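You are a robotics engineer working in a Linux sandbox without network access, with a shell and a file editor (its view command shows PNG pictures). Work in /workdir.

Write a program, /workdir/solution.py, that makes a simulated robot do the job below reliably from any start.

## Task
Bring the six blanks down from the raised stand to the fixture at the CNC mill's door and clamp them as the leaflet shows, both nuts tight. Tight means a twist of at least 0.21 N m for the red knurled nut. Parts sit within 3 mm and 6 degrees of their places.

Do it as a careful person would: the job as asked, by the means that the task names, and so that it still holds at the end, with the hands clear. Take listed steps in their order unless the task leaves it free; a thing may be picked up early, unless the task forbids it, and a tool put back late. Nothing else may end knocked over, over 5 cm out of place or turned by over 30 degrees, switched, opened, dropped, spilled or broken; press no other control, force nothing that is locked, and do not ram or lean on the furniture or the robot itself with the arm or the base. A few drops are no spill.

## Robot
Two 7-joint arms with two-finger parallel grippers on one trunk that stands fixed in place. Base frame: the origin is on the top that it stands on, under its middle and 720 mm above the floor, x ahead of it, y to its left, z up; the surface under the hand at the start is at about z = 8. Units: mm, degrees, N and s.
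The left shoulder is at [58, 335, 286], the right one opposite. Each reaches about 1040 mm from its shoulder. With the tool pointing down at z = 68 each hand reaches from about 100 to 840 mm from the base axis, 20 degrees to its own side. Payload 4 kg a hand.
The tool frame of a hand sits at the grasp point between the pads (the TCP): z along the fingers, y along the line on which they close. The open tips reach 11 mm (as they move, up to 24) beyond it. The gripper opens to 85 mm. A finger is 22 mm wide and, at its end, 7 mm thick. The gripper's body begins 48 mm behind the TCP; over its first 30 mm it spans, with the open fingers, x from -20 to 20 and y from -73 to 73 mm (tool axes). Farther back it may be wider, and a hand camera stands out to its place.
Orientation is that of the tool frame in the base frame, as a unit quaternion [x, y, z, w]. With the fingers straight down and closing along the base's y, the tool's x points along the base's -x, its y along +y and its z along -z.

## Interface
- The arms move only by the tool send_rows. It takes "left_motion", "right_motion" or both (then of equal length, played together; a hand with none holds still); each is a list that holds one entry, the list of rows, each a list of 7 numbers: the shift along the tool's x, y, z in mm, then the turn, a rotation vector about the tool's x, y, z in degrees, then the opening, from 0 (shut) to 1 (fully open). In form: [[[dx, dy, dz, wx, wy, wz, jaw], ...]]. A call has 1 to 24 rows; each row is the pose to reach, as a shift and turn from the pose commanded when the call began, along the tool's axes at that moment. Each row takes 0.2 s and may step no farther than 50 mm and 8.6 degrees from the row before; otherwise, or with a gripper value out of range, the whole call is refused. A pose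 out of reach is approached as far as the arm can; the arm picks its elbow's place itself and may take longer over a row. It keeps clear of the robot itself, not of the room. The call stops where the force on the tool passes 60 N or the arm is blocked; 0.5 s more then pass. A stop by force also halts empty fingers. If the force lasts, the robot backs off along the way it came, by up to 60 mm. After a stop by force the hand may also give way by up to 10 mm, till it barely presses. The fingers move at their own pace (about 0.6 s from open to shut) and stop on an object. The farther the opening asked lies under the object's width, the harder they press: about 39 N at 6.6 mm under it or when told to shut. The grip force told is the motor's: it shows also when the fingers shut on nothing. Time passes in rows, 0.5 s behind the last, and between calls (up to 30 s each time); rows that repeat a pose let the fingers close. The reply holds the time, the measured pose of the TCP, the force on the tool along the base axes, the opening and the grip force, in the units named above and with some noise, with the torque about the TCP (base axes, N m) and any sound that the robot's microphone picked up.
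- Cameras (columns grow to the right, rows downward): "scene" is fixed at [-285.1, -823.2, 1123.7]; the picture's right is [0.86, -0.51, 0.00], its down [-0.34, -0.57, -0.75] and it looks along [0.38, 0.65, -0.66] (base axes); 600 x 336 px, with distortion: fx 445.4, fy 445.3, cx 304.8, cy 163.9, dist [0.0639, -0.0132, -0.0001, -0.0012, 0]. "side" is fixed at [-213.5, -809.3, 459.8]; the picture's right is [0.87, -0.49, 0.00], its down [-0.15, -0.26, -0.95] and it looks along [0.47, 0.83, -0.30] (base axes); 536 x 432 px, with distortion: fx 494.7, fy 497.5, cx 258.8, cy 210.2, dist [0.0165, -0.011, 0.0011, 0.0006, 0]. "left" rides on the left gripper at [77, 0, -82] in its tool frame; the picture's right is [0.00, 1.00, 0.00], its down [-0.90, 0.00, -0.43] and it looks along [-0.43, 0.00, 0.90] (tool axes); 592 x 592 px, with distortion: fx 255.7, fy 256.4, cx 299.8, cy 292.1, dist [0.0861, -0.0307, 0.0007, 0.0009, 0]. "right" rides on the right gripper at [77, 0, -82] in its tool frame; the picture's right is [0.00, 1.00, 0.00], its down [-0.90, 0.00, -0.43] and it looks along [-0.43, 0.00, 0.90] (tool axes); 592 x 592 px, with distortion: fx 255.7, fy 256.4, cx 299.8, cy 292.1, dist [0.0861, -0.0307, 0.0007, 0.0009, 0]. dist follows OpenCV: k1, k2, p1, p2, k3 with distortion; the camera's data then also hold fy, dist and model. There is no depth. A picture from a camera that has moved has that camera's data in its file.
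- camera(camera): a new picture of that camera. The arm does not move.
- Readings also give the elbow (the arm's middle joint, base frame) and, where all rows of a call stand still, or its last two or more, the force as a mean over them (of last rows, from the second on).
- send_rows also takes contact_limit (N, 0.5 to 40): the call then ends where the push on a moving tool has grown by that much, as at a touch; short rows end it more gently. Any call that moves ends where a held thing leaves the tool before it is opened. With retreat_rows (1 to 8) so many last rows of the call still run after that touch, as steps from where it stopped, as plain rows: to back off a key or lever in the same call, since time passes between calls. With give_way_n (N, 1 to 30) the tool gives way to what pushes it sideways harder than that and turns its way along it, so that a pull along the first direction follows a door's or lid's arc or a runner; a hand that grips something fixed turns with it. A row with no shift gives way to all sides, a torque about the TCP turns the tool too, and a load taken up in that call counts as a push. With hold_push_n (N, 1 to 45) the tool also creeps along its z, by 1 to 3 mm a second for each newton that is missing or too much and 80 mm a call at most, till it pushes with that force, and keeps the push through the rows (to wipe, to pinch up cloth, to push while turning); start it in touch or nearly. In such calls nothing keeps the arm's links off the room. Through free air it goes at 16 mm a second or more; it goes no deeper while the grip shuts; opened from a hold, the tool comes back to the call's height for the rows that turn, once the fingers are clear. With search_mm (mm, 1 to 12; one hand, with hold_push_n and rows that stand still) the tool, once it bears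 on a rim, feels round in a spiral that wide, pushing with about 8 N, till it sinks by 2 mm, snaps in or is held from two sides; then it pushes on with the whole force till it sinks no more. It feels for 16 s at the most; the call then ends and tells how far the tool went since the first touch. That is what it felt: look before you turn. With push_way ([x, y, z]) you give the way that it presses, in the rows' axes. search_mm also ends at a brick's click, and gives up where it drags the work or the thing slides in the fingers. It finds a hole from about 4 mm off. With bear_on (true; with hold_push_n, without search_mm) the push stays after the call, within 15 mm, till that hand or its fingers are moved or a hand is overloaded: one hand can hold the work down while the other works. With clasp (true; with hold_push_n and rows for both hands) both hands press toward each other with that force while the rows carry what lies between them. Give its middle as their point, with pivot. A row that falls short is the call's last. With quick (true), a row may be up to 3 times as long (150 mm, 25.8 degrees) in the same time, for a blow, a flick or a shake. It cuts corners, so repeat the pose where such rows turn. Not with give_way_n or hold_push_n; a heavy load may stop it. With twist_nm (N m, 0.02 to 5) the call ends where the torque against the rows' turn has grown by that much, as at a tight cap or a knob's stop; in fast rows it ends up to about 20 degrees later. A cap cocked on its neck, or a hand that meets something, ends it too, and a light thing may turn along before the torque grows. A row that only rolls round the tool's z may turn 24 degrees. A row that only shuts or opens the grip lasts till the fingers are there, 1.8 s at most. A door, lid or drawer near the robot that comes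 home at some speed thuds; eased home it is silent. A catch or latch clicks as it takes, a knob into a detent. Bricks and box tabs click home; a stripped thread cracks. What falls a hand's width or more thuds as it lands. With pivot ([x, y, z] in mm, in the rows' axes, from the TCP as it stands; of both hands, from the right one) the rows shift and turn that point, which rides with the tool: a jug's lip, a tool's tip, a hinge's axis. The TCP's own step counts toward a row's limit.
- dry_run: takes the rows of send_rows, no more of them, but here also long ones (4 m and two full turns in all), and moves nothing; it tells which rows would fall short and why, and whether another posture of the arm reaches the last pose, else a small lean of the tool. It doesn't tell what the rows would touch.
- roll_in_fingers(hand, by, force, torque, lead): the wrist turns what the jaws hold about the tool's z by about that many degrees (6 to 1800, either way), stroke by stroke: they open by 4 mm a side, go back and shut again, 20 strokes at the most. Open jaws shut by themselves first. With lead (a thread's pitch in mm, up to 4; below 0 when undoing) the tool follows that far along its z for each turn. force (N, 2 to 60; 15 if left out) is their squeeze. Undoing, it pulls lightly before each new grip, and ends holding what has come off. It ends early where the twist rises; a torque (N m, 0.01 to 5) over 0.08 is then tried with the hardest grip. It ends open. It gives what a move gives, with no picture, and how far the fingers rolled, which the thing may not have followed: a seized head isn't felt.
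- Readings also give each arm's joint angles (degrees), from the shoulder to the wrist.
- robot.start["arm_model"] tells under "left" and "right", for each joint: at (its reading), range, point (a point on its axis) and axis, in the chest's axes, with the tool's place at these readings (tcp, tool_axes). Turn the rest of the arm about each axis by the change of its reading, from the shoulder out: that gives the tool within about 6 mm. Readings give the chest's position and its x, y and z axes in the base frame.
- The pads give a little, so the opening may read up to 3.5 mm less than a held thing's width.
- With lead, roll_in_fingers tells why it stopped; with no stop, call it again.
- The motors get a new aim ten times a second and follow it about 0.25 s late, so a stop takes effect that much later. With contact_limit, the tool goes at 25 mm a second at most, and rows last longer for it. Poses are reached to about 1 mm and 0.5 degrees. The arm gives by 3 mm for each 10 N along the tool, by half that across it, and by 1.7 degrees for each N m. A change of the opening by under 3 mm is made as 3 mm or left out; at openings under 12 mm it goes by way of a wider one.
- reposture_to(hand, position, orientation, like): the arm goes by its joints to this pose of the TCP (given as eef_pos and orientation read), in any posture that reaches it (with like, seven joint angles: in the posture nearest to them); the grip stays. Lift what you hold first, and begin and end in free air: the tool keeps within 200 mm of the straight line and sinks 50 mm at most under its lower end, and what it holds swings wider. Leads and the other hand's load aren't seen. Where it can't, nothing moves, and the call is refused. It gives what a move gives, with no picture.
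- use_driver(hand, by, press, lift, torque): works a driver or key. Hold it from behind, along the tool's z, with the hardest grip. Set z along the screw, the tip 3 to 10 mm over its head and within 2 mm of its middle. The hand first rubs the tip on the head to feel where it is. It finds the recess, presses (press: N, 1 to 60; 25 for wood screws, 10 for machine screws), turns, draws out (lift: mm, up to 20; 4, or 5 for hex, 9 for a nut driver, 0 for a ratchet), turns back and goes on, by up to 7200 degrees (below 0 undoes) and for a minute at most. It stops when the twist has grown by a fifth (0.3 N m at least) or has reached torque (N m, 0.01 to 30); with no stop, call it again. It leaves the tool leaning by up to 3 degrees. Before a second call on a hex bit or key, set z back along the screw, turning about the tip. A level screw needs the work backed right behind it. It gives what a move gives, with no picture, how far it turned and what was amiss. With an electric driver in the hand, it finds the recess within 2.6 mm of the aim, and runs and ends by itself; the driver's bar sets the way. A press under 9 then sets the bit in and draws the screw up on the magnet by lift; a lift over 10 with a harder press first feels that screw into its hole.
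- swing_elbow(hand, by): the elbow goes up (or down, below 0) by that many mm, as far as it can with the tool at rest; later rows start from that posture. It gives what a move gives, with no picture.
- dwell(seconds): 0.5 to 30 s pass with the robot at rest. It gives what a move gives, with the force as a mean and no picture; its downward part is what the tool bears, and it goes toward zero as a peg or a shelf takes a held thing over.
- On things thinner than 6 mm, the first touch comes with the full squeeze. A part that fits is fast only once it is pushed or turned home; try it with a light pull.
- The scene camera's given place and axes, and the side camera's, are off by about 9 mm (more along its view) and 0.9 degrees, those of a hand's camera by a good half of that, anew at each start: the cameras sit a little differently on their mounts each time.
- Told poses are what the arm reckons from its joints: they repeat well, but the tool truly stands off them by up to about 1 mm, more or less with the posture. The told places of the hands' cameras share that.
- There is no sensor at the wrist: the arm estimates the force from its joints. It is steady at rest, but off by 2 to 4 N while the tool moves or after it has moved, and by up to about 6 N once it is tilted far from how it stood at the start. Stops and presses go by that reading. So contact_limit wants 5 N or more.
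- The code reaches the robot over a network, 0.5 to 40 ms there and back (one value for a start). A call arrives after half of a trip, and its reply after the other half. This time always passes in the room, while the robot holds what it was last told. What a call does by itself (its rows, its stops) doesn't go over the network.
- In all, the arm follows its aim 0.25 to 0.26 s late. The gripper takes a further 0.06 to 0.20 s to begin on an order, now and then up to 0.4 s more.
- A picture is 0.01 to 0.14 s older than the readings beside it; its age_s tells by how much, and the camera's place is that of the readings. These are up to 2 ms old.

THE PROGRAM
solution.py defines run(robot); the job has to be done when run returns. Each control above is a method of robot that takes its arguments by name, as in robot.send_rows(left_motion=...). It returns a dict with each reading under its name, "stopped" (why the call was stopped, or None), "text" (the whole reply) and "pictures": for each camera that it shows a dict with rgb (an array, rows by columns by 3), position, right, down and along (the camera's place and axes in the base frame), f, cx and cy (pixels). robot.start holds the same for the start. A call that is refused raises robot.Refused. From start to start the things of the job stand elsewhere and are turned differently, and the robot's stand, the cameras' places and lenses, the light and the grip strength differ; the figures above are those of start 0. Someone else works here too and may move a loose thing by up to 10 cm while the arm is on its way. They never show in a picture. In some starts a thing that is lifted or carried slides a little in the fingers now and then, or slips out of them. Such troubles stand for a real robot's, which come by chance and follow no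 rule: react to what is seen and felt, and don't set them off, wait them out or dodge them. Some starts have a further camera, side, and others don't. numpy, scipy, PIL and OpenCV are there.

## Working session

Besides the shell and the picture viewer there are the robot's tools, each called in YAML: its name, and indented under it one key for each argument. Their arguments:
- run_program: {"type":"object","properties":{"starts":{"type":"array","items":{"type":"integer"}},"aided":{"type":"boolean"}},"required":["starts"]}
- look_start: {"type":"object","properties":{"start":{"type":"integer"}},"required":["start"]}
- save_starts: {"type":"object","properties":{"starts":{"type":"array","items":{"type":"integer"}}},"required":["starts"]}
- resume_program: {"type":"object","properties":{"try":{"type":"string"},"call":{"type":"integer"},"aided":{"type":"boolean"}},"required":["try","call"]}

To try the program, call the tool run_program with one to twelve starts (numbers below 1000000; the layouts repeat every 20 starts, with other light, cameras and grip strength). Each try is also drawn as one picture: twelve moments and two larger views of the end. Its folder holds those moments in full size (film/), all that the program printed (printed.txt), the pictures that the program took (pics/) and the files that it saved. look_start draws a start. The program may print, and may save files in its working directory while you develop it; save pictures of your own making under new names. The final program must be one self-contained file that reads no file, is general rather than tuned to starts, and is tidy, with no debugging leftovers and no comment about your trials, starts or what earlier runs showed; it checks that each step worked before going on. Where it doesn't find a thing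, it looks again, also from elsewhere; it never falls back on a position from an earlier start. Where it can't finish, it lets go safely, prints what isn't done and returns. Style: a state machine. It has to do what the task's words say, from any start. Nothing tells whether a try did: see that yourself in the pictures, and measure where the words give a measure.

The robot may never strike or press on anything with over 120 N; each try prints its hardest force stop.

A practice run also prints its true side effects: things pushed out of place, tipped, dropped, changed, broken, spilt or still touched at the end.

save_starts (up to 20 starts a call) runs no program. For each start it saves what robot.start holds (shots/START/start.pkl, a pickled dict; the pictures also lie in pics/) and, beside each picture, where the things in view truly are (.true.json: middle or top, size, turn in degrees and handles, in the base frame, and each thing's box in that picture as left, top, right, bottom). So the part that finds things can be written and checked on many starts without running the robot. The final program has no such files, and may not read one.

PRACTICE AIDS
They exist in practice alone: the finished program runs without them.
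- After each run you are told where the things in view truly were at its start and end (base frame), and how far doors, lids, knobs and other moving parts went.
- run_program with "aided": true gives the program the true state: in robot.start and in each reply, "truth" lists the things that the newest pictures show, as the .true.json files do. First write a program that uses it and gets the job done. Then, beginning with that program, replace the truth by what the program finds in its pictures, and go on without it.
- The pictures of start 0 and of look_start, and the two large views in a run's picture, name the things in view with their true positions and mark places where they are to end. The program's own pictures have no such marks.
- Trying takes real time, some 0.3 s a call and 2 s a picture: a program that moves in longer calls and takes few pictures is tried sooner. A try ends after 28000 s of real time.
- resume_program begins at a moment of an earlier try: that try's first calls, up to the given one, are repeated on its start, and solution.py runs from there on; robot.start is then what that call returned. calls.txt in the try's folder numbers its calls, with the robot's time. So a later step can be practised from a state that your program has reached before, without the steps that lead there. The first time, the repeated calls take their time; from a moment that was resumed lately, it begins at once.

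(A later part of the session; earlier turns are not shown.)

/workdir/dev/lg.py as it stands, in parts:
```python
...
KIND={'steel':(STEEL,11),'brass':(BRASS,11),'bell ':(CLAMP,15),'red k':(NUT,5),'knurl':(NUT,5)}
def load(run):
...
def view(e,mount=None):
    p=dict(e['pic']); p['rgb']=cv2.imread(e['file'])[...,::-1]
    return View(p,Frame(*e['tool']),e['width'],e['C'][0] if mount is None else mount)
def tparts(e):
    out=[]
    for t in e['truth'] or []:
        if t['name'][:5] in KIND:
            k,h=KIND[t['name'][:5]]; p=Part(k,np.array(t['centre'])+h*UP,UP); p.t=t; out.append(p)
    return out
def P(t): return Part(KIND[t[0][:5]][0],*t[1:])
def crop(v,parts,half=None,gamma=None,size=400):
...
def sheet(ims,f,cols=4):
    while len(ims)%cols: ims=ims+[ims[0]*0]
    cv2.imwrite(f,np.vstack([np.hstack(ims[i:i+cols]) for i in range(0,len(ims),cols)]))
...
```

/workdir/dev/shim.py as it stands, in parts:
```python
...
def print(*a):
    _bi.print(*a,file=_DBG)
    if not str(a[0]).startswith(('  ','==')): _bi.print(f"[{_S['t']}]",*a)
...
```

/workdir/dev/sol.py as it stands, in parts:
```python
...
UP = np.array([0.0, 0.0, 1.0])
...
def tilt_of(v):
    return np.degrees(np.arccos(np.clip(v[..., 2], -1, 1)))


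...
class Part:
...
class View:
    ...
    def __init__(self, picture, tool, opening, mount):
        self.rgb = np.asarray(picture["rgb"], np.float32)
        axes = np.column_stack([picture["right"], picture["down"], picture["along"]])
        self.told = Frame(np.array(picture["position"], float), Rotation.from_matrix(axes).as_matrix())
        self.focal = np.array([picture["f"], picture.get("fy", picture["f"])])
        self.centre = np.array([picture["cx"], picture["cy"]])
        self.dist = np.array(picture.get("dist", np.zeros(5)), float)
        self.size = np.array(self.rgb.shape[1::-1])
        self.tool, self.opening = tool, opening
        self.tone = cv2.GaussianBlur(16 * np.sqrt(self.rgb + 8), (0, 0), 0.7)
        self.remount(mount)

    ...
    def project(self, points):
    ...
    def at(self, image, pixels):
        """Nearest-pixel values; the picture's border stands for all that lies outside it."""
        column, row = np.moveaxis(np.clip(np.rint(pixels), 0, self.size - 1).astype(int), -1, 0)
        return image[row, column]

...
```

run_program:
  starts: [41,42,43,45,46,48,49,50,51,52]

```text
start 41: the program ran to its end; ended at 921 s after 461 calls; force stops 0; side effects: none; picture: runs/014_start41/film.png
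truly, at the start (base frame, mm): steel flange blank middle [204.0, 693.0, 111.0], turned -90.0 degrees; steel flange blank middle [204.0, 557.0, 111.0], turned -90.0 degrees; steel flange blank middle [276.0, 625.0, 111.0], turned -90.0 degrees; brass flange blank middle [204.0, 625.0, 111.0], turned -90.0 degrees; brass flange blank middle [276.0, 693.0, 111.0], turned -90.0 degrees; brass flange blank middle [276.0, 557.0, 111.0], turned -90.0 degrees; bell clamp middle [306.0, 57.0, 20.0], turned -70.0 degrees; bell clamp middle [194.0, 14.0, 20.0], turned -162.0 degrees; red knurled nut middle [179.0, 192.0, 10.0], turned 8.0 degrees; red knurled nut middle [-7.0, 114.0, 10.0], turned 98.0 degrees; bench mill door middle [408.0, 648.0, 229.0], slid to 305.0 (shut 0.0, open 305.0); leaflet middle [478.0, -174.0, 133.0], turned -98.0 degrees
truly, at the end (base frame, mm): steel flange blank middle [195.0, 448.0, 78.0], turned -95.0 degrees; steel flange blank middle [248.0, 416.0, 78.0], turned -115.0 degrees; steel flange blank middle [195.0, 385.0, 78.0], turned -155.0 degrees; brass flange blank middle [249.0, 284.0, 78.0], turned -100.0 degrees; brass flange blank middle [195.0, 253.0, 78.0], turned 15.0 degrees; brass flange blank middle [195.0, 315.0, 78.0], turned -55.0 degrees; bell clamp middle [213.0, 285.0, 93.0], turned -61.0 degrees; bell clamp middle [213.0, 417.0, 93.0], turned -88.0 degrees; red knurled nut middle [213.0, 284.0, 123.0], turned -11.0 degrees; red knurled nut middle [213.0, 416.0, 123.0], turned -7.0 degrees; leaflet middle [478.0, -174.0, 133.0], turned -98.0 degrees
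truly, parts that move: bench mill door slides from 0 (shut) to 305 (open) mm: 305 at the start, 305 to 305 on the way, 305 at the end
APPROACH: the knurled nut is not as it was last seen
The fixture is loaded and both nuts are tight.

start 42: the program ran to its end; ended at 899 s after 452 calls; force stops 0; side effects: none; picture: runs/014_start42/film.png
truly, at the start (base frame, mm): steel flange blank middle [204.0, 693.0, 111.0], turned -90.0 degrees; steel flange blank middle [204.0, 557.0, 111.0], turned -90.0 degrees; steel flange blank middle [276.0, 625.0, 111.0], turned -90.0 degrees; brass flange blank middle [204.0, 625.0, 111.0], turned -90.0 degrees; brass flange blank middle [276.0, 693.0, 111.0], turned -90.0 degrees; brass flange blank middle [276.0, 557.0, 111.0], turned -90.0 degrees; bell clamp middle [244.0, 106.0, 20.0], turned 168.0 degrees; bell clamp middle [383.0, 120.0, 20.0], turned -70.0 degrees; red knurled nut middle [232.0, 190.0, 10.0], turned 156.0 degrees; red knurled nut middle [137.0, 45.0, 10.0], turned -50.0 degrees; bench mill door middle [409.0, 648.0, 229.0], slid to 305.0 (shut 0.0, open 305.0); leaflet middle [497.0, -180.0, 133.0], turned -100.0 degrees
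truly, at the end (base frame, mm): steel flange blank middle [195.0, 447.0, 78.0], turned -96.0 degrees; steel flange blank middle [249.0, 416.0, 78.0], turned -115.0 degrees; steel flange blank middle [195.0, 385.0, 78.0], turned -155.0 degrees; brass flange blank middle [249.0, 284.0, 78.0], turned -100.0 degrees; brass flange blank middle [195.0, 253.0, 78.0], turned 10.0 degrees; brass flange blank middle [195.0, 315.0, 78.0], turned -56.0 degrees; bell clamp middle [214.0, 416.0, 93.0], turned -140.0 degrees; bell clamp middle [213.0, 284.0, 93.0], turned 41.0 degrees; red knurled nut middle [213.0, 284.0, 123.0], turned 118.0 degrees; red knurled nut middle [213.0, 416.0, 123.0], turned -93.0 degrees; leaflet middle [497.0, -180.0, 133.0], turned -100.0 degrees
truly, parts that move: bench mill door slides from 0 (shut) to 305 (open) mm: 305 at the start, 305 to 305 on the way, 305 at the end
The fixture is loaded and both nuts are tight.

start 43: the program ran to its end; ended at 1097 s after 548 calls; force stops 0; side effects: none; picture: runs/014_start43/film.png
truly, at the start (base frame, mm): steel flange blank middle [204.0, 693.0, 111.0], turned -90.0 degrees; steel flange blank middle [204.0, 557.0, 111.0], turned -90.0 degrees; steel flange blank middle [276.0, 625.0, 111.0], turned -90.0 degrees; brass flange blank middle [204.0, 625.0, 111.0], turned -90.0 degrees; brass flange blank middle [276.0, 693.0, 111.0], turned -90.0 degrees; brass flange blank middle [276.0, 557.0, 111.0], turned -90.0 degrees; bell clamp middle [262.0, 184.0, 20.0], turned 23.0 degrees; bell clamp middle [151.0, 14.0, 20.0], turned -156.0 degrees; red knurled nut middle [79.0, 165.0, 10.0], turned 52.0 degrees; red knurled nut middle [153.0, 104.0, 10.0], turned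 -88.0 degrees; bench mill door middle [408.0, 648.0, 229.0], slid to 305.0 (shut 0.0, open 305.0); leaflet middle [461.0, -185.0, 133.0], turned -102.0 degrees
truly, at the end (base frame, mm): steel flange blank middle [195.0, 447.0, 78.0], turned -95.0 degrees; steel flange blank middle [249.0, 416.0, 78.0], turned -115.0 degrees; steel flange blank middle [195.0, 385.0, 78.0], turned -155.0 degrees; brass flange blank middle [249.0, 284.0, 78.0], turned -99.0 degrees; brass flange blank middle [195.0, 253.0, 78.0], turned 15.0 degrees; brass flange blank middle [195.0, 316.0, 78.0], turned -55.0 degrees; bell clamp middle [213.0, 417.0, 93.0], turned 78.0 degrees; bell clamp middle [213.0, 285.0, 93.0], turned -166.0 degrees; red knurled nut middle [213.0, 284.0, 123.0], turned 18.0 degrees; red knurled nut middle [213.0, 416.0, 123.0], turned -127.0 degrees; leaflet middle [461.0, -185.0, 133.0], turned -102.0 degrees
truly, parts that move: bench mill door slides from 0 (shut) to 305 (open) mm: 305 at the start, 305 to 305 on the way, 305 at the end
TIGHTEN: the nut does not come tight
TIGHTEN: the nut does not come tight
The fixture is loaded and both nuts are tight.

start 45: the program ran to its end; ended at 914 s after 426 calls; force stops 0; side effects: none; picture: runs/014_start45/film.png
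truly, at the start (base frame, mm): steel flange blank middle [204.0, 643.0, 111.0], turned -90.0 degrees; steel flange blank middle [204.0, 507.0, 111.0], turned -90.0 degrees; steel flange blank middle [276.0, 575.0, 111.0], turned -90.0 degrees; brass flange blank middle [204.0, 575.0, 111.0], turned -90.0 degrees; brass flange blank middle [276.0, 643.0, 111.0], turned -90.0 degrees; brass flange blank middle [276.0, 507.0, 111.0], turned -90.0 degrees; bell clamp middle [361.0, 107.0, 20.0], turned 173.0 degrees; bell clamp middle [200.0, -41.0, 20.0], turned 174.0 degrees; red knurled nut middle [247.0, 79.0, 10.0], turned 114.0 degrees; red knurled nut middle [140.0, 92.0, 10.0], turned 52.0 degrees; bench mill door middle [409.0, 598.0, 229.0], slid to 305.0 (shut 0.0, open 305.0)
truly, at the end (base frame, mm): steel flange blank middle [195.0, 397.0, 78.0], turned -121.0 degrees; steel flange blank middle [249.0, 366.0, 78.0], turned -105.0 degrees; steel flange blank middle [195.0, 334.0, 78.0], turned -155.0 degrees; brass flange blank middle [249.0, 234.0, 78.0], turned -100.0 degrees; brass flange blank middle [195.0, 203.0, 78.0], turned 0.0 degrees; brass flange blank middle [195.0, 266.0, 78.0], turned -85.0 degrees; bell clamp middle [214.0, 235.0, 93.0], turned -159.0 degrees; bell clamp middle [213.0, 367.0, 93.0], turned -101.0 degrees; red knurled nut middle [213.0, 234.0, 123.0], turned 93.0 degrees; red knurled nut middle [213.0, 366.0, 123.0], turned 25.0 degrees; leaflet middle [532.0, -234.0, 133.0], turned -103.0 degrees
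truly, parts that move: bench mill door slides from 0 (shut) to 305 (open) mm: 305 at the start, 305 to 305 on the way, 305 at the end
The fixture is loaded and both nuts are tight.

start 46: the program ran to its end; ended at 929 s after 458 calls; force stops 0; side effects: none; picture: runs/014_start46/film.png
truly, at the start (base frame, mm): steel flange blank middle [204.0, 693.0, 111.0], turned -90.0 degrees; steel flange blank middle [204.0, 557.0, 111.0], turned -90.0 degrees; steel flange blank middle [276.0, 625.0, 111.0], turned -90.0 degrees; brass flange blank middle [204.0, 625.0, 111.0], turned -90.0 degrees; brass flange blank middle [276.0, 693.0, 111.0], turned -90.0 degrees; brass flange blank middle [276.0, 557.0, 111.0], turned -90.0 degrees; bell clamp middle [378.0, 181.0, 20.0], turned -88.0 degrees; bell clamp middle [227.0, 93.0, 20.0], turned 44.0 degrees; red knurled nut middle [16.0, 236.0, 10.0], turned 8.0 degrees; red knurled nut middle [82.0, 147.0, 10.0], turned 171.0 degrees; bench mill door middle [409.0, 648.0, 229.0], slid to 305.0 (shut 0.0, open 305.0); leaflet middle [483.0, -185.0, 133.0], turned -103.0 degrees
truly, at the end (base frame, mm): steel flange blank middle [195.0, 447.0, 78.0], turned -100.0 degrees; steel flange blank middle [249.0, 416.0, 78.0], turned -115.0 degrees; steel flange blank middle [195.0, 384.0, 78.0], turned -157.0 degrees; brass flange blank middle [249.0, 284.0, 78.0], turned -98.0 degrees; brass flange blank middle [195.0, 253.0, 78.0], turned 15.0 degrees; brass flange blank middle [195.0, 315.0, 78.0], turned -55.0 degrees; bell clamp middle [213.0, 284.0, 93.0], turned 36.0 degrees; bell clamp middle [214.0, 416.0, 93.0], turned 115.0 degrees; red knurled nut middle [213.0, 284.0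, 123.0], turned -22.0 degrees; red knurled nut middle [213.0, 416.0, 123.0], turned 131.0 degrees; leaflet middle [483.0, -185.0, 133.0], turned -103.0 degrees
truly, parts that move: bench mill door slides from 0 (shut) to 305 (open) mm: 305 at the start, 305 to 305 on the way, 305 at the end
The fixture is loaded and both nuts are tight.

start 48: the program ran to its end; ended at 938 s after 477 calls; force stops 0; side effects: none; picture: runs/014_start48/film.png
truly, at the start (base frame, mm): steel flange blank middle [204.0, 693.0, 111.0], turned -90.0 degrees; steel flange blank middle [204.0, 557.0, 111.0], turned -90.0 degrees; steel flange blank middle [276.0, 625.0, 111.0], turned -90.0 degrees; brass flange blank middle [204.0, 625.0, 111.0], turned -90.0 degrees; brass flange blank middle [276.0, 693.0, 111.0], turned -90.0 degrees; brass flange blank middle [276.0, 557.0, 111.0], turned -90.0 degrees; bell clamp middle [379.0, 162.0, 20.0], turned -30.0 degrees; bell clamp middle [282.0, 66.0, 20.0], turned -50.0 degrees; red knurled nut middle [271.0, 173.0, 10.0], turned -48.0 degrees; red knurled nut middle [185.0, 115.0, 10.0], turned 135.0 degrees; bench mill door middle [409.0, 648.0, 229.0], slid to 305.0 (shut 0.0, open 305.0); leaflet middle [468.0, -189.0, 133.0], turned -102.0 degrees
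truly, at the end (base frame, mm): steel flange blank middle [195.0, 447.0, 78.0], turned -95.0 degrees; steel flange blank middle [249.0, 416.0, 78.0], turned -114.0 degrees; steel flange blank middle [195.0, 384.0, 78.0], turned -155.0 degrees; brass flange blank middle [249.0, 284.0, 78.0], turned -101.0 degrees; brass flange blank middle [195.0, 253.0, 78.0], turned 34.0 degrees; brass flange blank middle [195.0, 315.0, 78.0], turned -63.0 degrees; bell clamp middle [213.0, 285.0, 93.0], turned 97.0 degrees; bell clamp middle [212.0, 416.0, 93.0], turned 20.0 degrees; red knurled nut middle [213.0, 284.0, 123.0], turned -60.0 degrees; red knurled nut middle [213.0, 416.0, 123.0], turned 103.0 degrees; leaflet middle [468.0, -189.0, 133.0], turned -102.0 degrees
truly, parts that move: bench mill door slides from 0 (shut) to 305 (open) mm: 305 at the start, 305 to 305 on the way, 305 at the end
LOWER: the brass blank has turned in the fingers
The fixture is loaded and both nuts are tight.

start 49: the program ran to its end; ended at 946 s after 472 calls; force stops 0; side effects: none; picture: runs/014_start49/film.png
truly, at the start (base frame, mm): steel flange blank middle [204.0, 693.0, 111.0], turned -90.0 degrees; steel flange blank middle [204.0, 557.0, 111.0], turned -90.0 degrees; steel flange blank middle [276.0, 625.0, 111.0], turned -90.0 degrees; brass flange blank middle [204.0, 625.0, 111.0], turned -90.0 degrees; brass flange blank middle [276.0, 693.0, 111.0], turned -90.0 degrees; brass flange blank middle [276.0, 557.0, 111.0], turned -90.0 degrees; bell clamp middle [169.0, 29.0, 20.0], turned -5.0 degrees; bell clamp middle [379.0, 8.0, 20.0], turned 58.0 degrees; red knurled nut middle [164.0, 161.0, 10.0], turned -139.0 degrees; bench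 mill door middle [409.0, 648.0, 229.0], slid to 305.0 (shut 0.0, open 305.0)
truly, at the end (base frame, mm): steel flange blank middle [195.0, 447.0, 78.0], turned -95.0 degrees; steel flange blank middle [249.0, 416.0, 78.0], turned -115.0 degrees; steel flange blank middle [195.0, 385.0, 78.0], turned -155.0 degrees; brass flange blank middle [249.0, 284.0, 78.0], turned -100.0 degrees; brass flange blank middle [195.0, 253.0, 78.0], turned 12.0 degrees; brass flange blank middle [195.0, 315.0, 78.0], turned -55.0 degrees; bell clamp middle [213.0, 284.0, 93.0], turned -4.0 degrees; bell clamp middle [213.0, 415.0, 93.0], turned -27.0 degrees; red knurled nut middle [213.0, 416.0, 123.0], turned -165.0 degrees; leaflet middle [563.0, -184.0, 133.0], turned -100.0 degrees
truly, parts that move: bench mill door slides from 0 (shut) to 305 (open) mm: 305 at the start, 305 to 305 on the way, 305 at the end
GRIP: the fingers did not shut on the bell clamp
The fixture is loaded and both nuts are tight.

start 50: the program ran to its end; ended at 912 s after 453 calls; force stops 0; side effects: none; picture: runs/014_start50/film.png
truly, at the start (base frame, mm): steel flange blank middle [204.0, 693.0, 111.0], turned -90.0 degrees; steel flange blank middle [204.0, 557.0, 111.0], turned -90.0 degrees; steel flange blank middle [276.0, 625.0, 111.0], turned -90.0 degrees; brass flange blank middle [204.0, 625.0, 111.0], turned -90.0 degrees; brass flange blank middle [276.0, 693.0, 111.0], turned -90.0 degrees; brass flange blank middle [276.0, 557.0, 111.0], turned -90.0 degrees; bell clamp middle [180.0, 173.0, 20.0], turned -75.0 degrees; bell clamp middle [274.0, 140.0, 20.0], turned 34.0 degrees; red knurled nut middle [14.0, 256.0, 10.0], turned -84.0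 degrees; red knurled nut middle [68.0, 228.0, 10.0], turned 108.0 degrees; bench mill door middle [409.0, 648.0, 229.0], slid to 305.0 (shut 0.0, open 305.0); leaflet middle [552.0, -169.0, 133.0], turned -96.0 degrees
truly, at the end (base frame, mm): steel flange blank middle [195.0, 448.0, 78.0], turned -95.0 degrees; steel flange blank middle [249.0, 416.0, 78.0], turned -115.0 degrees; steel flange blank middle [195.0, 385.0, 78.0], turned -155.0 degrees; brass flange blank middle [249.0, 284.0, 78.0], turned -100.0 degrees; brass flange blank middle [195.0, 252.0, 78.0], turned 15.0 degrees; brass flange blank middle [195.0, 315.0, 78.0], turned 40.0 degrees; bell clamp middle [213.0, 284.0, 93.0], turned 6.0 degrees; bell clamp middle [212.0, 416.0, 93.0], turned 89.0 degrees; red knurled nut middle [213.0, 284.0, 123.0], turned -105.0 degrees; red knurled nut middle [213.0, 416.0, 123.0], turned 52.0 degrees; leaflet middle [552.0, -169.0, 133.0], turned -96.0 degrees
truly, parts that move: bench mill door slides from 0 (shut) to 305 (open) mm: 305 at the start, 305 to 305 on the way, 305 at the end
The fixture is loaded and both nuts are tight.

start 51: the program ran to its end; ended at 903 s after 418 calls; force stops 0; side effects: none; picture: runs/014_start51/film.png
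truly, at the start (base frame, mm): steel flange blank middle [204.0, 593.0, 111.0], turned -90.0 degrees; steel flange blank middle [204.0, 457.0, 111.0], turned -90.0 degrees; steel flange blank middle [276.0, 525.0, 111.0], turned -90.0 degrees; brass flange blank middle [204.0, 525.0, 111.0], turned -90.0 degrees; brass flange blank middle [276.0, 593.0, 111.0], turned -90.0 degrees; brass flange blank middle [276.0, 457.0, 111.0], turned -90.0 degrees; bell clamp middle [184.0, 32.0, 20.0], turned -137.0 degrees; bell clamp middle [156.0, -83.0, 20.0], turned 177.0 degrees; red knurled nut middle [25.0, 163.0, 10.0], turned 94.0 degrees; red knurled nut middle [214.0, -115.0, 10.0], turned -5.0 degrees; bench mill door middle [408.0, 548.0, 229.0], slid to 305.0 (shut 0.0, open 305.0)
truly, at the end (base frame, mm): steel flange blank middle [195.0, 347.0, 78.0], turned -145.0 degrees; steel flange blank middle [194.0, 285.0, 78.0], turned -75.0 degrees; steel flange blank middle [249.0, 316.0, 78.0], turned -135.0 degrees; brass flange blank middle [195.0, 215.0, 78.0], turned -154.0 degrees; brass flange blank middle [195.0, 153.0, 78.0], turned -20.0 degrees; brass flange blank middle [249.0, 184.0, 78.0], turned -149.0 degrees; bell clamp middle [212.0, 316.0, 93.0], turned -137.0 degrees; bell clamp middle [213.0, 184.0, 93.0], turned 178.0 degrees; red knurled nut middle [213.0, 316.0, 123.0], turned 55.0 degrees; red knurled nut middle [213.0, 184.0, 123.0], turned -46.0 degrees; leaflet middle [449.0, -274.0, 133.0], turned -103.0 degrees
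truly, parts that move: bench mill door slides from 0 (shut) to 305 (open) mm: 305 at the start, 305 to 305 on the way, 305 at the end
RUN_DOWN: the right hand did not get to its aim
The fixture is loaded and both nuts are tight.

start 52: the program ran to its end; ended at 825 s after 395 calls; force stops 0; side effects: none; picture: runs/014_start52/film.png
truly, at the start (base frame, mm): steel flange blank middle [204.0, 593.0, 111.0], turned -90.0 degrees; steel flange blank middle [204.0, 457.0, 111.0], turned -90.0 degrees; steel flange blank middle [276.0, 525.0, 111.0], turned -90.0 degrees; brass flange blank middle [204.0, 525.0, 111.0], turned -90.0 degrees; brass flange blank middle [276.0, 593.0, 111.0], turned -90.0 degrees; brass flange blank middle [276.0, 457.0, 111.0], turned -90.0 degrees; bell clamp middle [131.0, 85.0, 20.0], turned 87.0 degrees; bell clamp middle [287.0, -134.0, 20.0], turned -155.0 degrees; red knurled nut middle [190.0, 27.0, 10.0], turned 77.0 degrees; red knurled nut middle [189.0, -45.0, 10.0], turned 9.0 degrees; bench mill door middle [409.0, 548.0, 229.0], slid to 305.0 (shut 0.0, open 305.0)
truly, at the end (base frame, mm): steel flange blank middle [195.0, 347.0, 78.0], turned -145.0 degrees; steel flange blank middle [195.0, 285.0, 78.0], turned -70.0 degrees; steel flange blank middle [249.0, 316.0, 78.0], turned -133.0 degrees; brass flange blank middle [195.0, 215.0, 78.0], turned -155.0 degrees; brass flange blank middle [195.0, 152.0, 78.0], turned -20.0 degrees; brass flange blank middle [249.0, 184.0, 78.0], turned -145.0 degrees; bell clamp middle [212.0, 184.0, 93.0], turned 87.0 degrees; bell clamp middle [212.0, 316.0, 93.0], turned -156.0 degrees; red knurled nut middle [213.0, 316.0, 123.0],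 turned 42.0 degrees; red knurled nut middle [213.0, 184.0, 123.0], turned -27.0 degrees; leaflet middle [549.0, -284.0, 133.0], turned -102.0 degrees
truly, parts that move: bench mill door slides from 0 (shut) to 305 (open) mm: 305 at the start, 305 to 305 on the way, 305 at the end
The fixture is loaded and both nuts are tight.
```

```bash
cd /workdir && ls runs/014_start49 runs/014_start49/film && tail -5 runs/014_start43/calls.txt | cut -c1-400
```

```text
runs/014_start49:
calls.txt
film
film.png
pics
printed.txt
solution.py

runs/014_start49/film:
00_0s.png
01_42s.png
02_76s.png
03_110s.png
04_158s.png
05_240s.png
06_298s.png
07_410s.png
08_566s.png
09_737s.png
10_825s.png
11_946s.png
544 1088.8 s reposture_to
545 1090.2 s send_rows
546 1090.2 s camera
547 1093.5 s reposture_to
548 1096.6 s reposture_to
```

View /workdir/runs/014_start49/film.png

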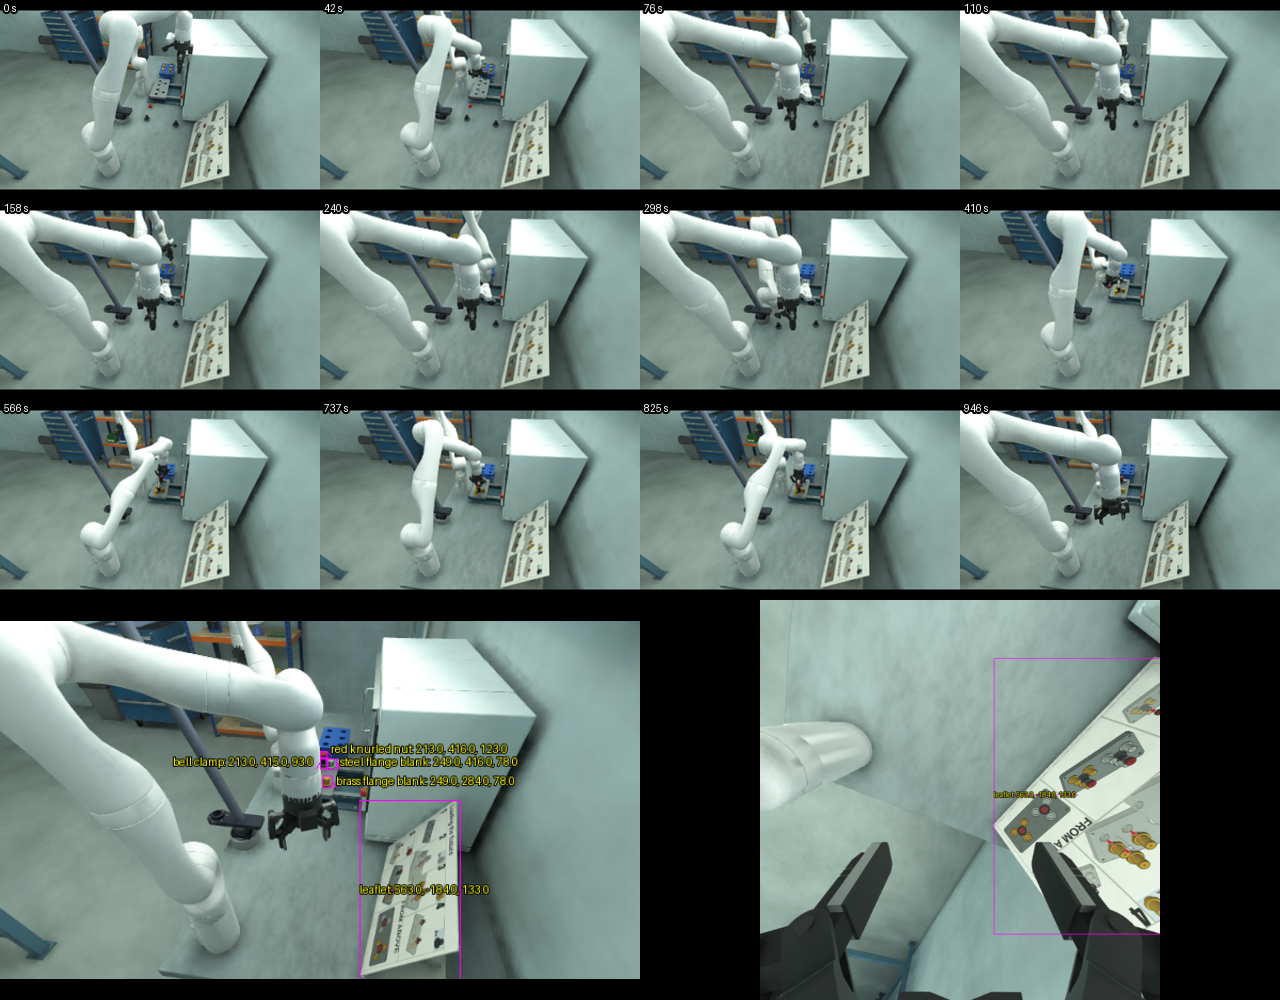

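```bash
cd /workdir && python3 - <<'E'
import cv2,glob,numpy as np
ims=[]
for s in (41,42,43,45,46,48,49,50,51,52):
    F=sorted(glob.glob(f'runs/014_start{s}/pics/*.png'),key=lambda f:int(f.split('/')[-1].split('_')[0]))
    im=cv2.imread(F[-1])[20:400,106:486].copy(); cv2.putText(im,str(s),(5,25),0,0.9,(0,255,255),2); ims.append(im)
cv2.imwrite('v/ends014.png',np.vstack([np.hstack(ims[:5]),np.hstack(ims[5:])]))
E
```

```text
(no output)
```

View /workdir/v/ends014.png

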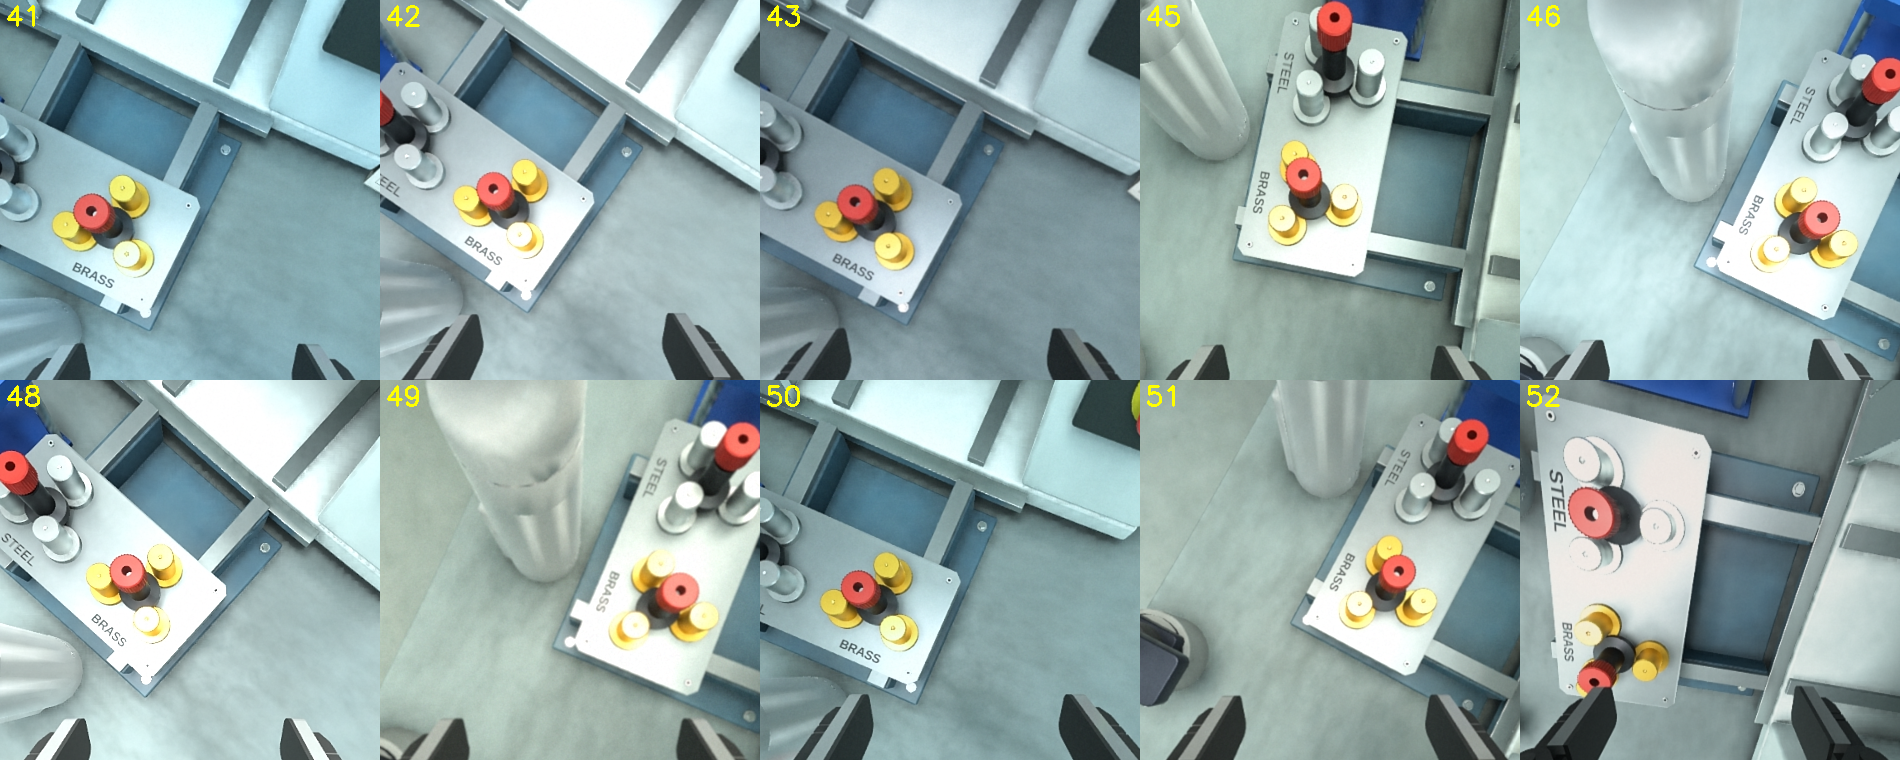

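```bash
cd /workdir && for s in 36 47; do echo "#### $s"; grep -n -v '^  [0-9]' runs/013_start$s/debug.txt | grep -v 'PIC\|THERE\|HELD' | awk '/DROP/{c=26} c>0{print; c--}' | cut -c1-330 | head -56; done
```

```text
#### 36
92:DROP steel blank 2 seat 0 [249. 417. 181.]
93:LOWER: test slip
94:== RECOVER t=110.6 call=61 wall=202 steel blank 2
98:  FOUND 6.7s steel[195.2 385.2  89. ] tilt0@106 m0.84 <steel err[ 1.2  0.2 -0. ] t0> | steel[304.4 264.9  71.1] tilt67@-89 m0.57 <bell  err[ 62.3 113.   46.8] t0> | steel[264.5 450.2 102.6] tilt33@45 m0.53 <steel err[-2.7 -2.   8.3] t104>
99:== CHOOSE t=113.0 call=64 wall=214 steel blank 2
100:== APPROACH t=113.0 call=64 wall=214 steel blank 2
107:  FOUND 5.8s steel[194.  385.6  89. ] tilt0@-54 m0.71 <steel err[-0.   0.6 -0. ] t0>
108:APPROACH: the steel blank is not as it was last seen
109:== RECOVER t=132.1 call=70 wall=247 steel blank 2
112:  FOUND 7.0s steel[194. 386.  89.] tilt0@-47 m0.70 <steel err[-0.  1. -0.] t0>
113:== CHOOSE t=138.8 call=72 wall=265 steel blank 2
114:== SEARCH t=138.8 call=72 wall=265 steel blank 2
120:  FOUND 26.1s knurl[166.8 164.8  15. ] tilt0@-79 m0.99 <red k err[-0.2 -1.2 -0. ] t0> | steel[194.1 385.3  89. ] tilt0@-90 m0.87 <steel err[ 0.1  0.3 -0. ] t0> | bell [242.6 161.8  35. ] tilt0@61 m0.87 <bell  err[ 0.6 -0.2 -0. ] t0> | bell [317.7  82.5  35. ] tilt0@96 m0.81 <bell  err[ 0.7 -0.5 -0. ] t0> | steel[427.5 534.4 
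121:== CHOOSE t=155.2 call=77 wall=318 steel blank 2
122:== APPROACH t=155.2 call=77 wall=319 steel blank 2
128:  FOUND 4.4s steel[203.8 692.8 122. ] tilt0@6 m0.85 <steel err[-0.2 -0.2 -0. ] t0> | brass[203.9 624.6 122. ] tilt0@-161 m0.81 <brass err[-0.1 -0.4 -0. ] t0>
129:== GRIP t=196.7 call=82 wall=372 steel blank 2
134:== CARRY t=207.8 call=86 wall=386 steel blank 2
138:== LOWER t=212.8 call=89 wall=397 steel blank 2
146:== RELEASE t=226.5 call=95 wall=424 steel blank 2
150:== CHECK t=230.2 call=98 wall=429 steel blank 2
156:== CHOOSE t=233.8 call=102 wall=438 steel blank 3
157:== SEARCH t=233.8 call=102 wall=438 steel blank 3
162:  FOUND 28.7s knurl[166.7 164.8  15. ] tilt0@-105 m0.97 <red k err[-0.3 -1.2 -0. ] t0> | steel[194.  385.1  89. ] tilt0@-95 m0.86 <steel err[-0.   0.1 -0. ] t0> | steel[252.1 409.6  99.2] tilt14@-59 m0.86 <steel err[-0.3 -1.1  6.5] t12> | bell [317.6  82.4  35. ] tilt0@97 m0.83 <bell  err[ 0.6 -0.6 -0. ] t0> | bell [242.5 16
163:== CHOOSE t=250.8 call=106 wall=524 steel blank 3
164:== SEARCH t=250.8 call=106 wall=524 steel blank 3
424:DROP brass blank 1 pick 3 [274. 695. 182.]
425:CARRY: test slip
426:== RECOVER t=1465.9 call=229 wall=4136 brass blank 1
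431:  FOUND 6.9s brass[275.3 557.3 122. ] tilt0@149 m0.90 <brass err[-0.7  0.3 -0. ] t0> | brass[306.4 633.9 112.3] tilt103@-74 m0.82 <brass err[-0.6  0.2 -3.2] t104>
432:== CHOOSE t=1469.7 call=233 wall=4149 brass blank 1
433:== APPROACH t=1469.7 call=233 wall=4149 brass blank 1
438:  FOUND 3.7s brass[203.9 624.9 122. ] tilt0@-40 m0.91 <brass err[-0.1 -0.1 -0. ] t0> | brass[297.4 650.1 135.7] tilt19@177 m0.53 <brass err[-3.   5.9  7.3] t104>
439:== GRIP t=1490.7 call=237 wall=4182 brass blank 1
444:== CARRY t=1501.1 call=241 wall=4193 brass blank 1
448:== LOWER t=1507.8 call=244 wall=4205 brass blank 1
454:== RELEASE t=1513.1 call=248 wall=4215 brass blank 1
458:== CHECK t=1517.1 call=251 wall=4220 brass blank 1
464:== CHOOSE t=1519.8 call=255 wall=4227 brass blank 2
465:== APPROACH t=1519.8 call=255 wall=4228 brass blank 2
474:  FOUND 5.5s brass[275.  558.5 122. ] tilt0@-141 m0.86 <brass err[-1.   1.5 -0. ] t0> | steel[268.6 477.5  79.7] tilt104@31 m0.69 <steel err[-0.5 -0.  -2.6] t104> | steel[327.  481.1  24.1] tilt104@91 m0.67 <steel err[ 67.1  -1.6 -58.1] t104> | steel[361.9 481.4  24.8] tilt105@90 m0.61 <steel err[101.9  -1.2 -57.3] t104>
475:== GRIP t=1540.8 call=263 wall=4264 brass blank 2
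480:== CARRY t=1553.2 call=267 wall=4279 brass blank 2
484:== LOWER t=1558.0 call=270 wall=4287 brass blank 2
490:== RELEASE t=1563.0 call=274 wall=4298 brass blank 2
494:== CHECK t=1567.2 call=277 wall=4304 brass blank 2
501:== CHOOSE t=1572.3 call=282 wall=4314 brass blank 3
502:== SEARCH t=1572.3 call=282 wall=4314 brass blank 3
506:  FOUND 34.7s knurl[166.  164.9  15. ] tilt0@-119 m0.95 <red k err[-1.  -1.1 -0. ] t0> | brass[194.  253.3  89. ] tilt0@-141 m0.92 <brass err[-1.   0.3  0. ] t0> | steel[193.4 385.3  89. ] tilt0@-110 m0.89 <steel err[-0.6  0.3 -0. ] t0> | brass[247.7 287.1 101. ] tilt0@-37 m0.89 <brass err[-1.3  3.1 12. ] t0> | bell [241.8 1
507:== CHOOSE t=1577.9 call=285 wall=4393 brass blank 3
508:== SEARCH t=1577.9 call=285 wall=4393 brass blank 3
511:  FOUND 33.6s brass[249.2 284.2  89. ] tilt0@104 m0.90 <brass err[ 0.2  0.2 -0. ] t0> | steel[194.3 385.1  89. ] tilt0@-151 m0.87 <steel err[0.3 0.1 0. ] t0> | brass[306.  637.4 113. ] tilt103@-75 m0.79 <brass err[-0.9  3.8 -2.6] t104> | brass[195.3 252.9  89. ] tilt0@105 m0.78 <brass err[ 0.3 -0.1 -0. ] t0> | steel[253.6 41
796:DROP bell clamp over the brass blanks pick 2 [316.  82.  94.]
797:CARRY: test slip
798:== RECOVER t=2977.3 call=429 wall=7721 bell clamp over the brass blanks
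802:  FOUND 7.9s knurl[231.7 -27.3  15. ] tilt0@118 m0.93 <red k err[-0.3 -2.3 -0. ] t0> | knurl[166.1 164.6  15. ] tilt0@157 m0.87 <red k err[-0.9 -1.4 -0. ] t0> | bell [313.9  63.9  35. ] tilt0@-75 m0.75 <bell  err[-0.1 -1.1  0. ] t0>
#### 47
94:DROP steel blank 2 seat 0 [249. 367. 181.]
95:LOWER: test slip
96:== RECOVER t=113.4 call=63 wall=219 steel blank 2
100:  FOUND 7.6s steel[250.  366.6  89. ] tilt0@-138 m0.75 <steel err[ 1.   0.6 -0. ] t0> | steel[196.6 334.4  89. ] tilt0@168 m0.69 <steel err[ 1.6 -0.6 -0. ] t0> | steel[331.3 212.8  68.4] tilt66@-90 m0.58 <bell  err[-32.8 128.8  43.9] t0>
101:== CHOOSE t=116.0 call=66 wall=235 steel blank 2
102:== APPROACH t=116.0 call=66 wall=235 steel blank 2
111:  FOUND 5.1s steel[249.7 364.7  89. ] tilt0@-126 m0.84 <steel err[ 0.7 -1.3 -0. ] t0> | steel[196.  334.7  89. ] tilt0@120 m0.81 <steel err[ 1.  -0.3 -0. ] t0> | steel[374.3 422.8  27.7] tilt88@90 m0.55 <steel err[125.3  45.8 -50.6] t0>
112:== GRIP t=138.8 call=74 wall=272 steel blank 2
117:== CARRY t=150.7 call=78 wall=288 steel blank 2
119:== LOWER t=152.5 call=79 wall=292 steel blank 2
127:== RELEASE t=161.5 call=85 wall=312 steel blank 2
131:== CHECK t=165.5 call=88 wall=318 steel blank 2
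138:== CHOOSE t=170.0 call=93 wall=328 steel blank 3
139:== APPROACH t=170.0 call=93 wall=328 steel blank 3
146:  FOUND 0.2s steel[204.5 644.  122. ] tilt0@-39 m0.89 <steel err[ 0.5  1.  -0. ] t0> | brass[204.4 575.2 122. ] tilt0@29 m0.84 <brass err[ 0.4  0.2 -0. ] t0> | brass[277.2 644.  122. ] tilt0@-113 m0.82 <brass err[ 1.2  1.  -0. ] t0> | brass[274.  514.4 134. ] tilt0@150 m0.58 <brass err[-2.   7.4 12. ] t0>
147:== GRIP t=179.7 call=99 wall=343 steel blank 3
152:== CARRY t=187.4 call=103 wall=353 steel blank 3
155:== LOWER t=190.6 call=105 wall=359 steel blank 3
161:== RELEASE t=195.8 call=109 wall=373 steel blank 3
165:== CHECK t=199.7 call=112 wall=379 steel blank 3
172:== CHOOSE t=204.0 call=117 wall=391 brass blank 1
173:== APPROACH t=204.0 call=117 wall=392 brass blank 1
177:  FOUND 0.2s brass[276.2 643.7 122. ] tilt0@-95 m0.80 <brass err[ 0.2  0.7 -0. ] t0> | brass[278.1 514.7 134. ] tilt0@84 m0.61 <brass err[ 2.1  7.7 12. ] t0>
178:== GRIP t=208.2 call=120 wall=400 brass blank 1
183:== CARRY t=214.7 call=124 wall=410 brass blank 1
185:DROP brass blank 1 pick 3 [276. 644. 182.]
186:CARRY: test slip
187:== RECOVER t=218.0 call=125 wall=416 brass blank 1
192:  FOUND 6.2s brass[276.3 506.4 122. ] tilt0@-139 m0.90 <brass err[ 0.3 -0.6  0. ] t0> | steel[427.1 492.6  23.7] tilt70@1 m0.61 <brass err[140.8 -14.5 -91. ] t0> | steel[427.5 516.3  23.3] tilt70@0 m0.61 <brass err[141.2   9.3 -91.5] t0> | steel[427.2 583.6  24.3] tilt70@0 m0.60 <brass err[138.9  -3.5 -93.5] t125> | steel[42
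193:== CHOOSE t=220.8 call=129 wall=428 brass blank 1
194:== APPROACH t=220.8 call=129 wall=428 brass blank 1
198:  FOUND 4.5s brass[287.6 601.  133.4] tilt34@45 m0.52 <brass err[ 5.3  9.7 10.2] t125>
199:APPROACH: the brass blank is not as it was last seen
200:== RECOVER t=234.8 call=132 wall=452 brass blank 1
203:  FOUND 7.3s brass[276.5 506.4 122. ] tilt0@119 m0.94 <brass err[ 0.5 -0.7 -0. ] t0> | brass[204.  574.6 122. ] tilt0@-6 m0.92 <brass err[ 0.  -0.4  0. ] t0>
204:== CHOOSE t=240.7 call=134 wall=471 brass blank 1
205:== APPROACH t=240.7 call=134 wall=471 brass blank 1
209:  FOUND 4.9s brass[203.6 574.3 122. ] tilt0@99 m0.81 <brass err[-0.4 -0.7 -0. ] t0>
210:APPROACH: the brass blank is not as it was last seen
211:== RECOVER t=250.8 call=137 wall=490 brass blank 1
214:  FOUND 6.9s brass[203.8 574.4 122. ] tilt0@13 m0.83 <brass err[-0.2 -0.6 -0. ] t0> | brass[276.6 506.3 122. ] tilt0@76 m0.82 <brass err[ 0.6 -0.7 -0. ] t0>
215:== CHOOSE t=257.0 call=139 wall=507 brass blank 1
216:== SEARCH t=257.0 call=139 wall=507 brass blank 1
220:  FOUND 27.0s steel[249.7 366.5  89. ] tilt0@-88 m0.91 <steel err[1.7 0.5 0. ] t0> | steel[196.2 397.7  89. ] tilt0@-119 m0.86 <steel err[ 1.2  0.7 -0. ] t0> | steel[196.3 335.   89. ] tilt0@-139 m0.84 <steel err[1.3 0.  0. ] t0> | brass[204.6 576.  122. ] tilt0@-145 m0.81 <brass err[0.6 1.  0. ] t0> | brass[277.4 507.2 122.
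221:== CHOOSE t=272.2 call=142 wall=592 brass blank 1
222:== SEARCH t=272.2 call=142 wall=592 brass blank 1
226:  FOUND 25.2s steel[195.8 396.2  89. ] tilt0@98 m0.84 <steel err[ 0.8 -0.8 -0. ] t0> | steel[249.4 365.2  89. ] tilt0@140 m0.81 <steel err[ 1.4 -0.8 -0. ] t0> | brass[205.  574.6 122. ] tilt0@71 m0.80 <brass err[ 1.  -0.4 -0. ] t0> | brass[277.4 505.9 122. ] tilt0@115 m0.79 <brass err[ 1.4 -1.1  0. ] t0> | brass[274.6 601.2 
227:== CHOOSE t=310.9 call=145 wall=685 brass blank 1
228:== APPROACH t=310.9 call=145 wall=686 brass blank 1
232:  FOUND 4.3s brass[204.7 575.2 122. ] tilt0@-137 m0.78 <brass err[0.7 0.2 0. ] t0> | brass[276.9 506.7 122. ] tilt0@114 m0.74 <brass err[ 0.9 -0.3 -0. ] t0>
233:APPROACH: the brass blank is not as it was last seen
787:DROP bell clamp over the brass blanks pick 2 [362.  94.  95.]
788:CARRY: test slip
789:== RECOVER t=2575.4 call=438 wall=6999 bell clamp over the brass blanks
793:  FOUND 5.7s steel[367.4  95.1  12. ] tilt180@177 m0.75 <bell  err[-4.6 -0.9  3. ] t0> | bell [365.6 180.6  20.9] tilt105@180 m0.67 <bell  err[ 8.1 84.5  4.8] t0> | steel[319.2 172.7  25.9] tilt71@90 m0.60 <bell  err[-52.8  66.2   2.4] t0>
794:== CHOOSE t=2577.9 call=441 wall=7011 bell clamp over the brass blanks
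```

```bash
cd /workdir/dev && cat > d1.py <<'E'
from lg import *
ims=[]
for s in (34,36,37,38,39,40,44,47):
    L=load(f'013_start{s}'); groups={}
    for i,e in enumerate(L):
        for p in tparts(e):
            if p.t['tilt']>5:
                key=(p.kind.name[:5],)+tuple((np.array(p.t['centre'])/1).round().astype(int))+(int(p.t['tilt']),)
                for k in groups:
                    if k[0]==key[0] and np.linalg.norm(np.subtract(k[1:],key[1:]))<4: key=k
                f=[P(x) for x in e.get('found',[])]
                f=[x for x in f if np.linalg.norm(x.middle-p.t['centre'])<12 and abs(tilt_of(x.axis)-p.t['tilt'])<10]
                groups.setdefault(key,[]).append((i,bool(f),'found' in e))
    for k,g in groups.items():
        print(s,tuple(int(x) if not isinstance(x,str) else x for x in k),'pics',g[0][0],'-',g[-1][0],'n',len(g),'searched',sum(x[2] for x in g),'right',sum(x[1] for x in g))
        if len(g)>1 and k[3]>0:
            best=None
            for i,*_ in g:
                e=L[i]; d=np.linalg.norm(np.array(e['pic']['position'])-k[1:4])
                if best is None or d<best[0]:
                    v=view(e)
                    if v.at(v.open_area,v.project(np.array(k[1:4],float))): best=(d,v,i)
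            if best:
                p=Part(KIND[k[0]][0],np.array(k[1:4],float)+8*UP,UP); p.hide=1
                im=crop(best[1],[p],half=70*255/best[0],size=240); cv2.putText(im,f'{s} {k[0]} t{k[4]} #{best[2]}',(3,16),0,.55,(0,0,255),2); ims.append(im)
sheet(ims,'../v/d1.png',7)
E
python3 d1.py
```

```text
34 ('steel', 257, 403, 85, 50) pics 15 - 28 n 14 searched 13 right 1
34 ('steel', 245, 422, 179, 17) pics 29 - 29 n 1 searched 0 right 0
34 ('steel', 251, 411, 83, 16) pics 29 - 34 n 6 searched 2 right 0
34 ('steel', 249, 418, 171, 7) pics 34 - 34 n 1 searched 0 right 0
34 ('brass', 285, 879, 18, 104) pics 48 - 149 n 102 searched 76 right 12
34 ('knurl', 336, 26, 10, 180) pics 121 - 128 n 8 searched 8 right 1
34 ('knurl', 214, 284, 157, 179) pics 129 - 143 n 6 searched 0 right 0
34 ('knurl', 213, 285, 158, 172) pics 130 - 135 n 3 searched 0 right 0
34 ('knurl', 154, 89, 70, 172) pics 132 - 132 n 1 searched 0 right 0
34 ('knurl', 155, 89, 10, 180) pics 133 - 134 n 2 searched 2 right 0
34 ('knurl', 214, 91, 68, 177) pics 138 - 138 n 1 searched 0 right 0
34 ('knurl', 217, 90, 10, 180) pics 139 - 140 n 2 searched 2 right 0
34 ('knurl', 215, 20, 70, 180) pics 144 - 144 n 1 searched 0 right 0
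34 ('knurl', 213, 19, 10, 180) pics 145 - 149 n 5 searched 5 right 0
36 ('steel', 263, 448, 85, 104) pics 15 - 20 n 6 searched 5 right 0
36 ('steel', 251, 413, 82, 12) pics 21 - 118 n 98 searched 89 right 23
36 ('steel', 260, 472, 85, 104) pics 21 - 138 n 118 searched 100 right 17
36 ('brass', 304, 644, 118, 104) pics 65 - 138 n 74 searched 58 right 15
37 ('steel', 255, 420, 81, 93) pics 16 - 232 n 217 searched 198 right 4
37 ('steel', 249, 415, 177, 18) pics 19 - 19 n 1 searched 0 right 0
37 ('steel', 249, 418, 176, 24) pics 24 - 24 n 1 searched 0 right 0
37 ('steel', 153, 89, 89, 56) pics 25 - 25 n 1 searched 0 right 0
37 ('steel', 154, 95, 22, 53) pics 26 - 232 n 207 searched 194 right 3
37 ('brass', 300, 691, 23, 109) pics 80 - 232 n 153 searched 140 right 0
37 ('knurl', -999, 120, -710, 180) pics 180 - 232 n 53 searched 53 right 0
38 ('brass', 379, 512, 18, 104) pics 25 - 140 n 116 searched 95 right 1
38 ('knurl', 72, 96, 15, 90) pics 111 - 112 n 2 searched 2 right 0
38 ('knurl', 65, 93, 15, 90) pics 113 - 122 n 10 searched 10 right 1
38 ('knurl', 216, 281, 160, 79) pics 123 - 123 n 1 searched 0 right 0
38 ('knurl', 340, 167, 10, 180) pics 124 - 126 n 3 searched 3 right 0
38 ('knurl', 214, 283, 156, 180) pics 127 - 134 n 5 searched 0 right 0
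38 ('knurl', 213, 89, 68, 180) pics 129 - 129 n 1 searched 0 right 0
38 ('knurl', 212, 85, 10, 180) pics 130 - 131 n 2 searched 2 right 0
38 ('knurl', 214, 19, 69, 180) pics 135 - 135 n 1 searched 0 right 0
38 ('knurl', 215, 16, 10, 180) pics 136 - 140 n 5 searched 5 right 1
39 ('brass', 327, 556, 18, 104) pics 25 - 118 n 94 searched 80 right 0
40 ('steel', 248, 320, 82, 13) pics 15 - 16 n 2 searched 2 right 2
40 ('brass', 198, 707, 18, 104) pics 25 - 172 n 148 searched 135 right 0
40 ('knurl', -597, -701, -705, 90) pics 120 - 120 n 1 searched 1 right 0
40 ('knurl', -730, -1277, -705, 90) pics 121 - 172 n 52 searched 52 right 0
44 ('steel', 258, 316, 81, 93) pics 15 - 99 n 85 searched 44 right 0
44 ('knurl', 218, 58, 10, 180) pics 67 - 68 n 2 searched 2 right 0
44 ('knurl', 213, 184, 157, 180) pics 69 - 93 n 4 searched 0 right 0
44 ('knurl', 214, -80, 70, 180) pics 71 - 94 n 2 searched 0 right 0
44 ('knurl', 216, -81, 10, 180) pics 72 - 99 n 11 searched 11 right 4
44 ('knurl', 211, -6, 73, 90) pics 78 - 78 n 1 searched 0 right 0
44 ('knurl', 198, -27, 15, 90) pics 79 - 80 n 2 searched 2 right 0
44 ('knurl', 212, 183, 160, 138) pics 81 - 81 n 1 searched 0 right 0
44 ('knurl', 151, -12, 74, 139) pics 82 - 82 n 1 searched 0 right 0
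44 ('knurl', 157, -5, 10, 180) pics 83 - 90 n 8 searched 8 right 1
44 ('knurl', 213, 185, 156, 174) pics 91 - 91 n 1 searched 0 right 0
47 ('brass', 278, 587, 114, 125) pics 25 - 150 n 126 searched 113 right 0
```

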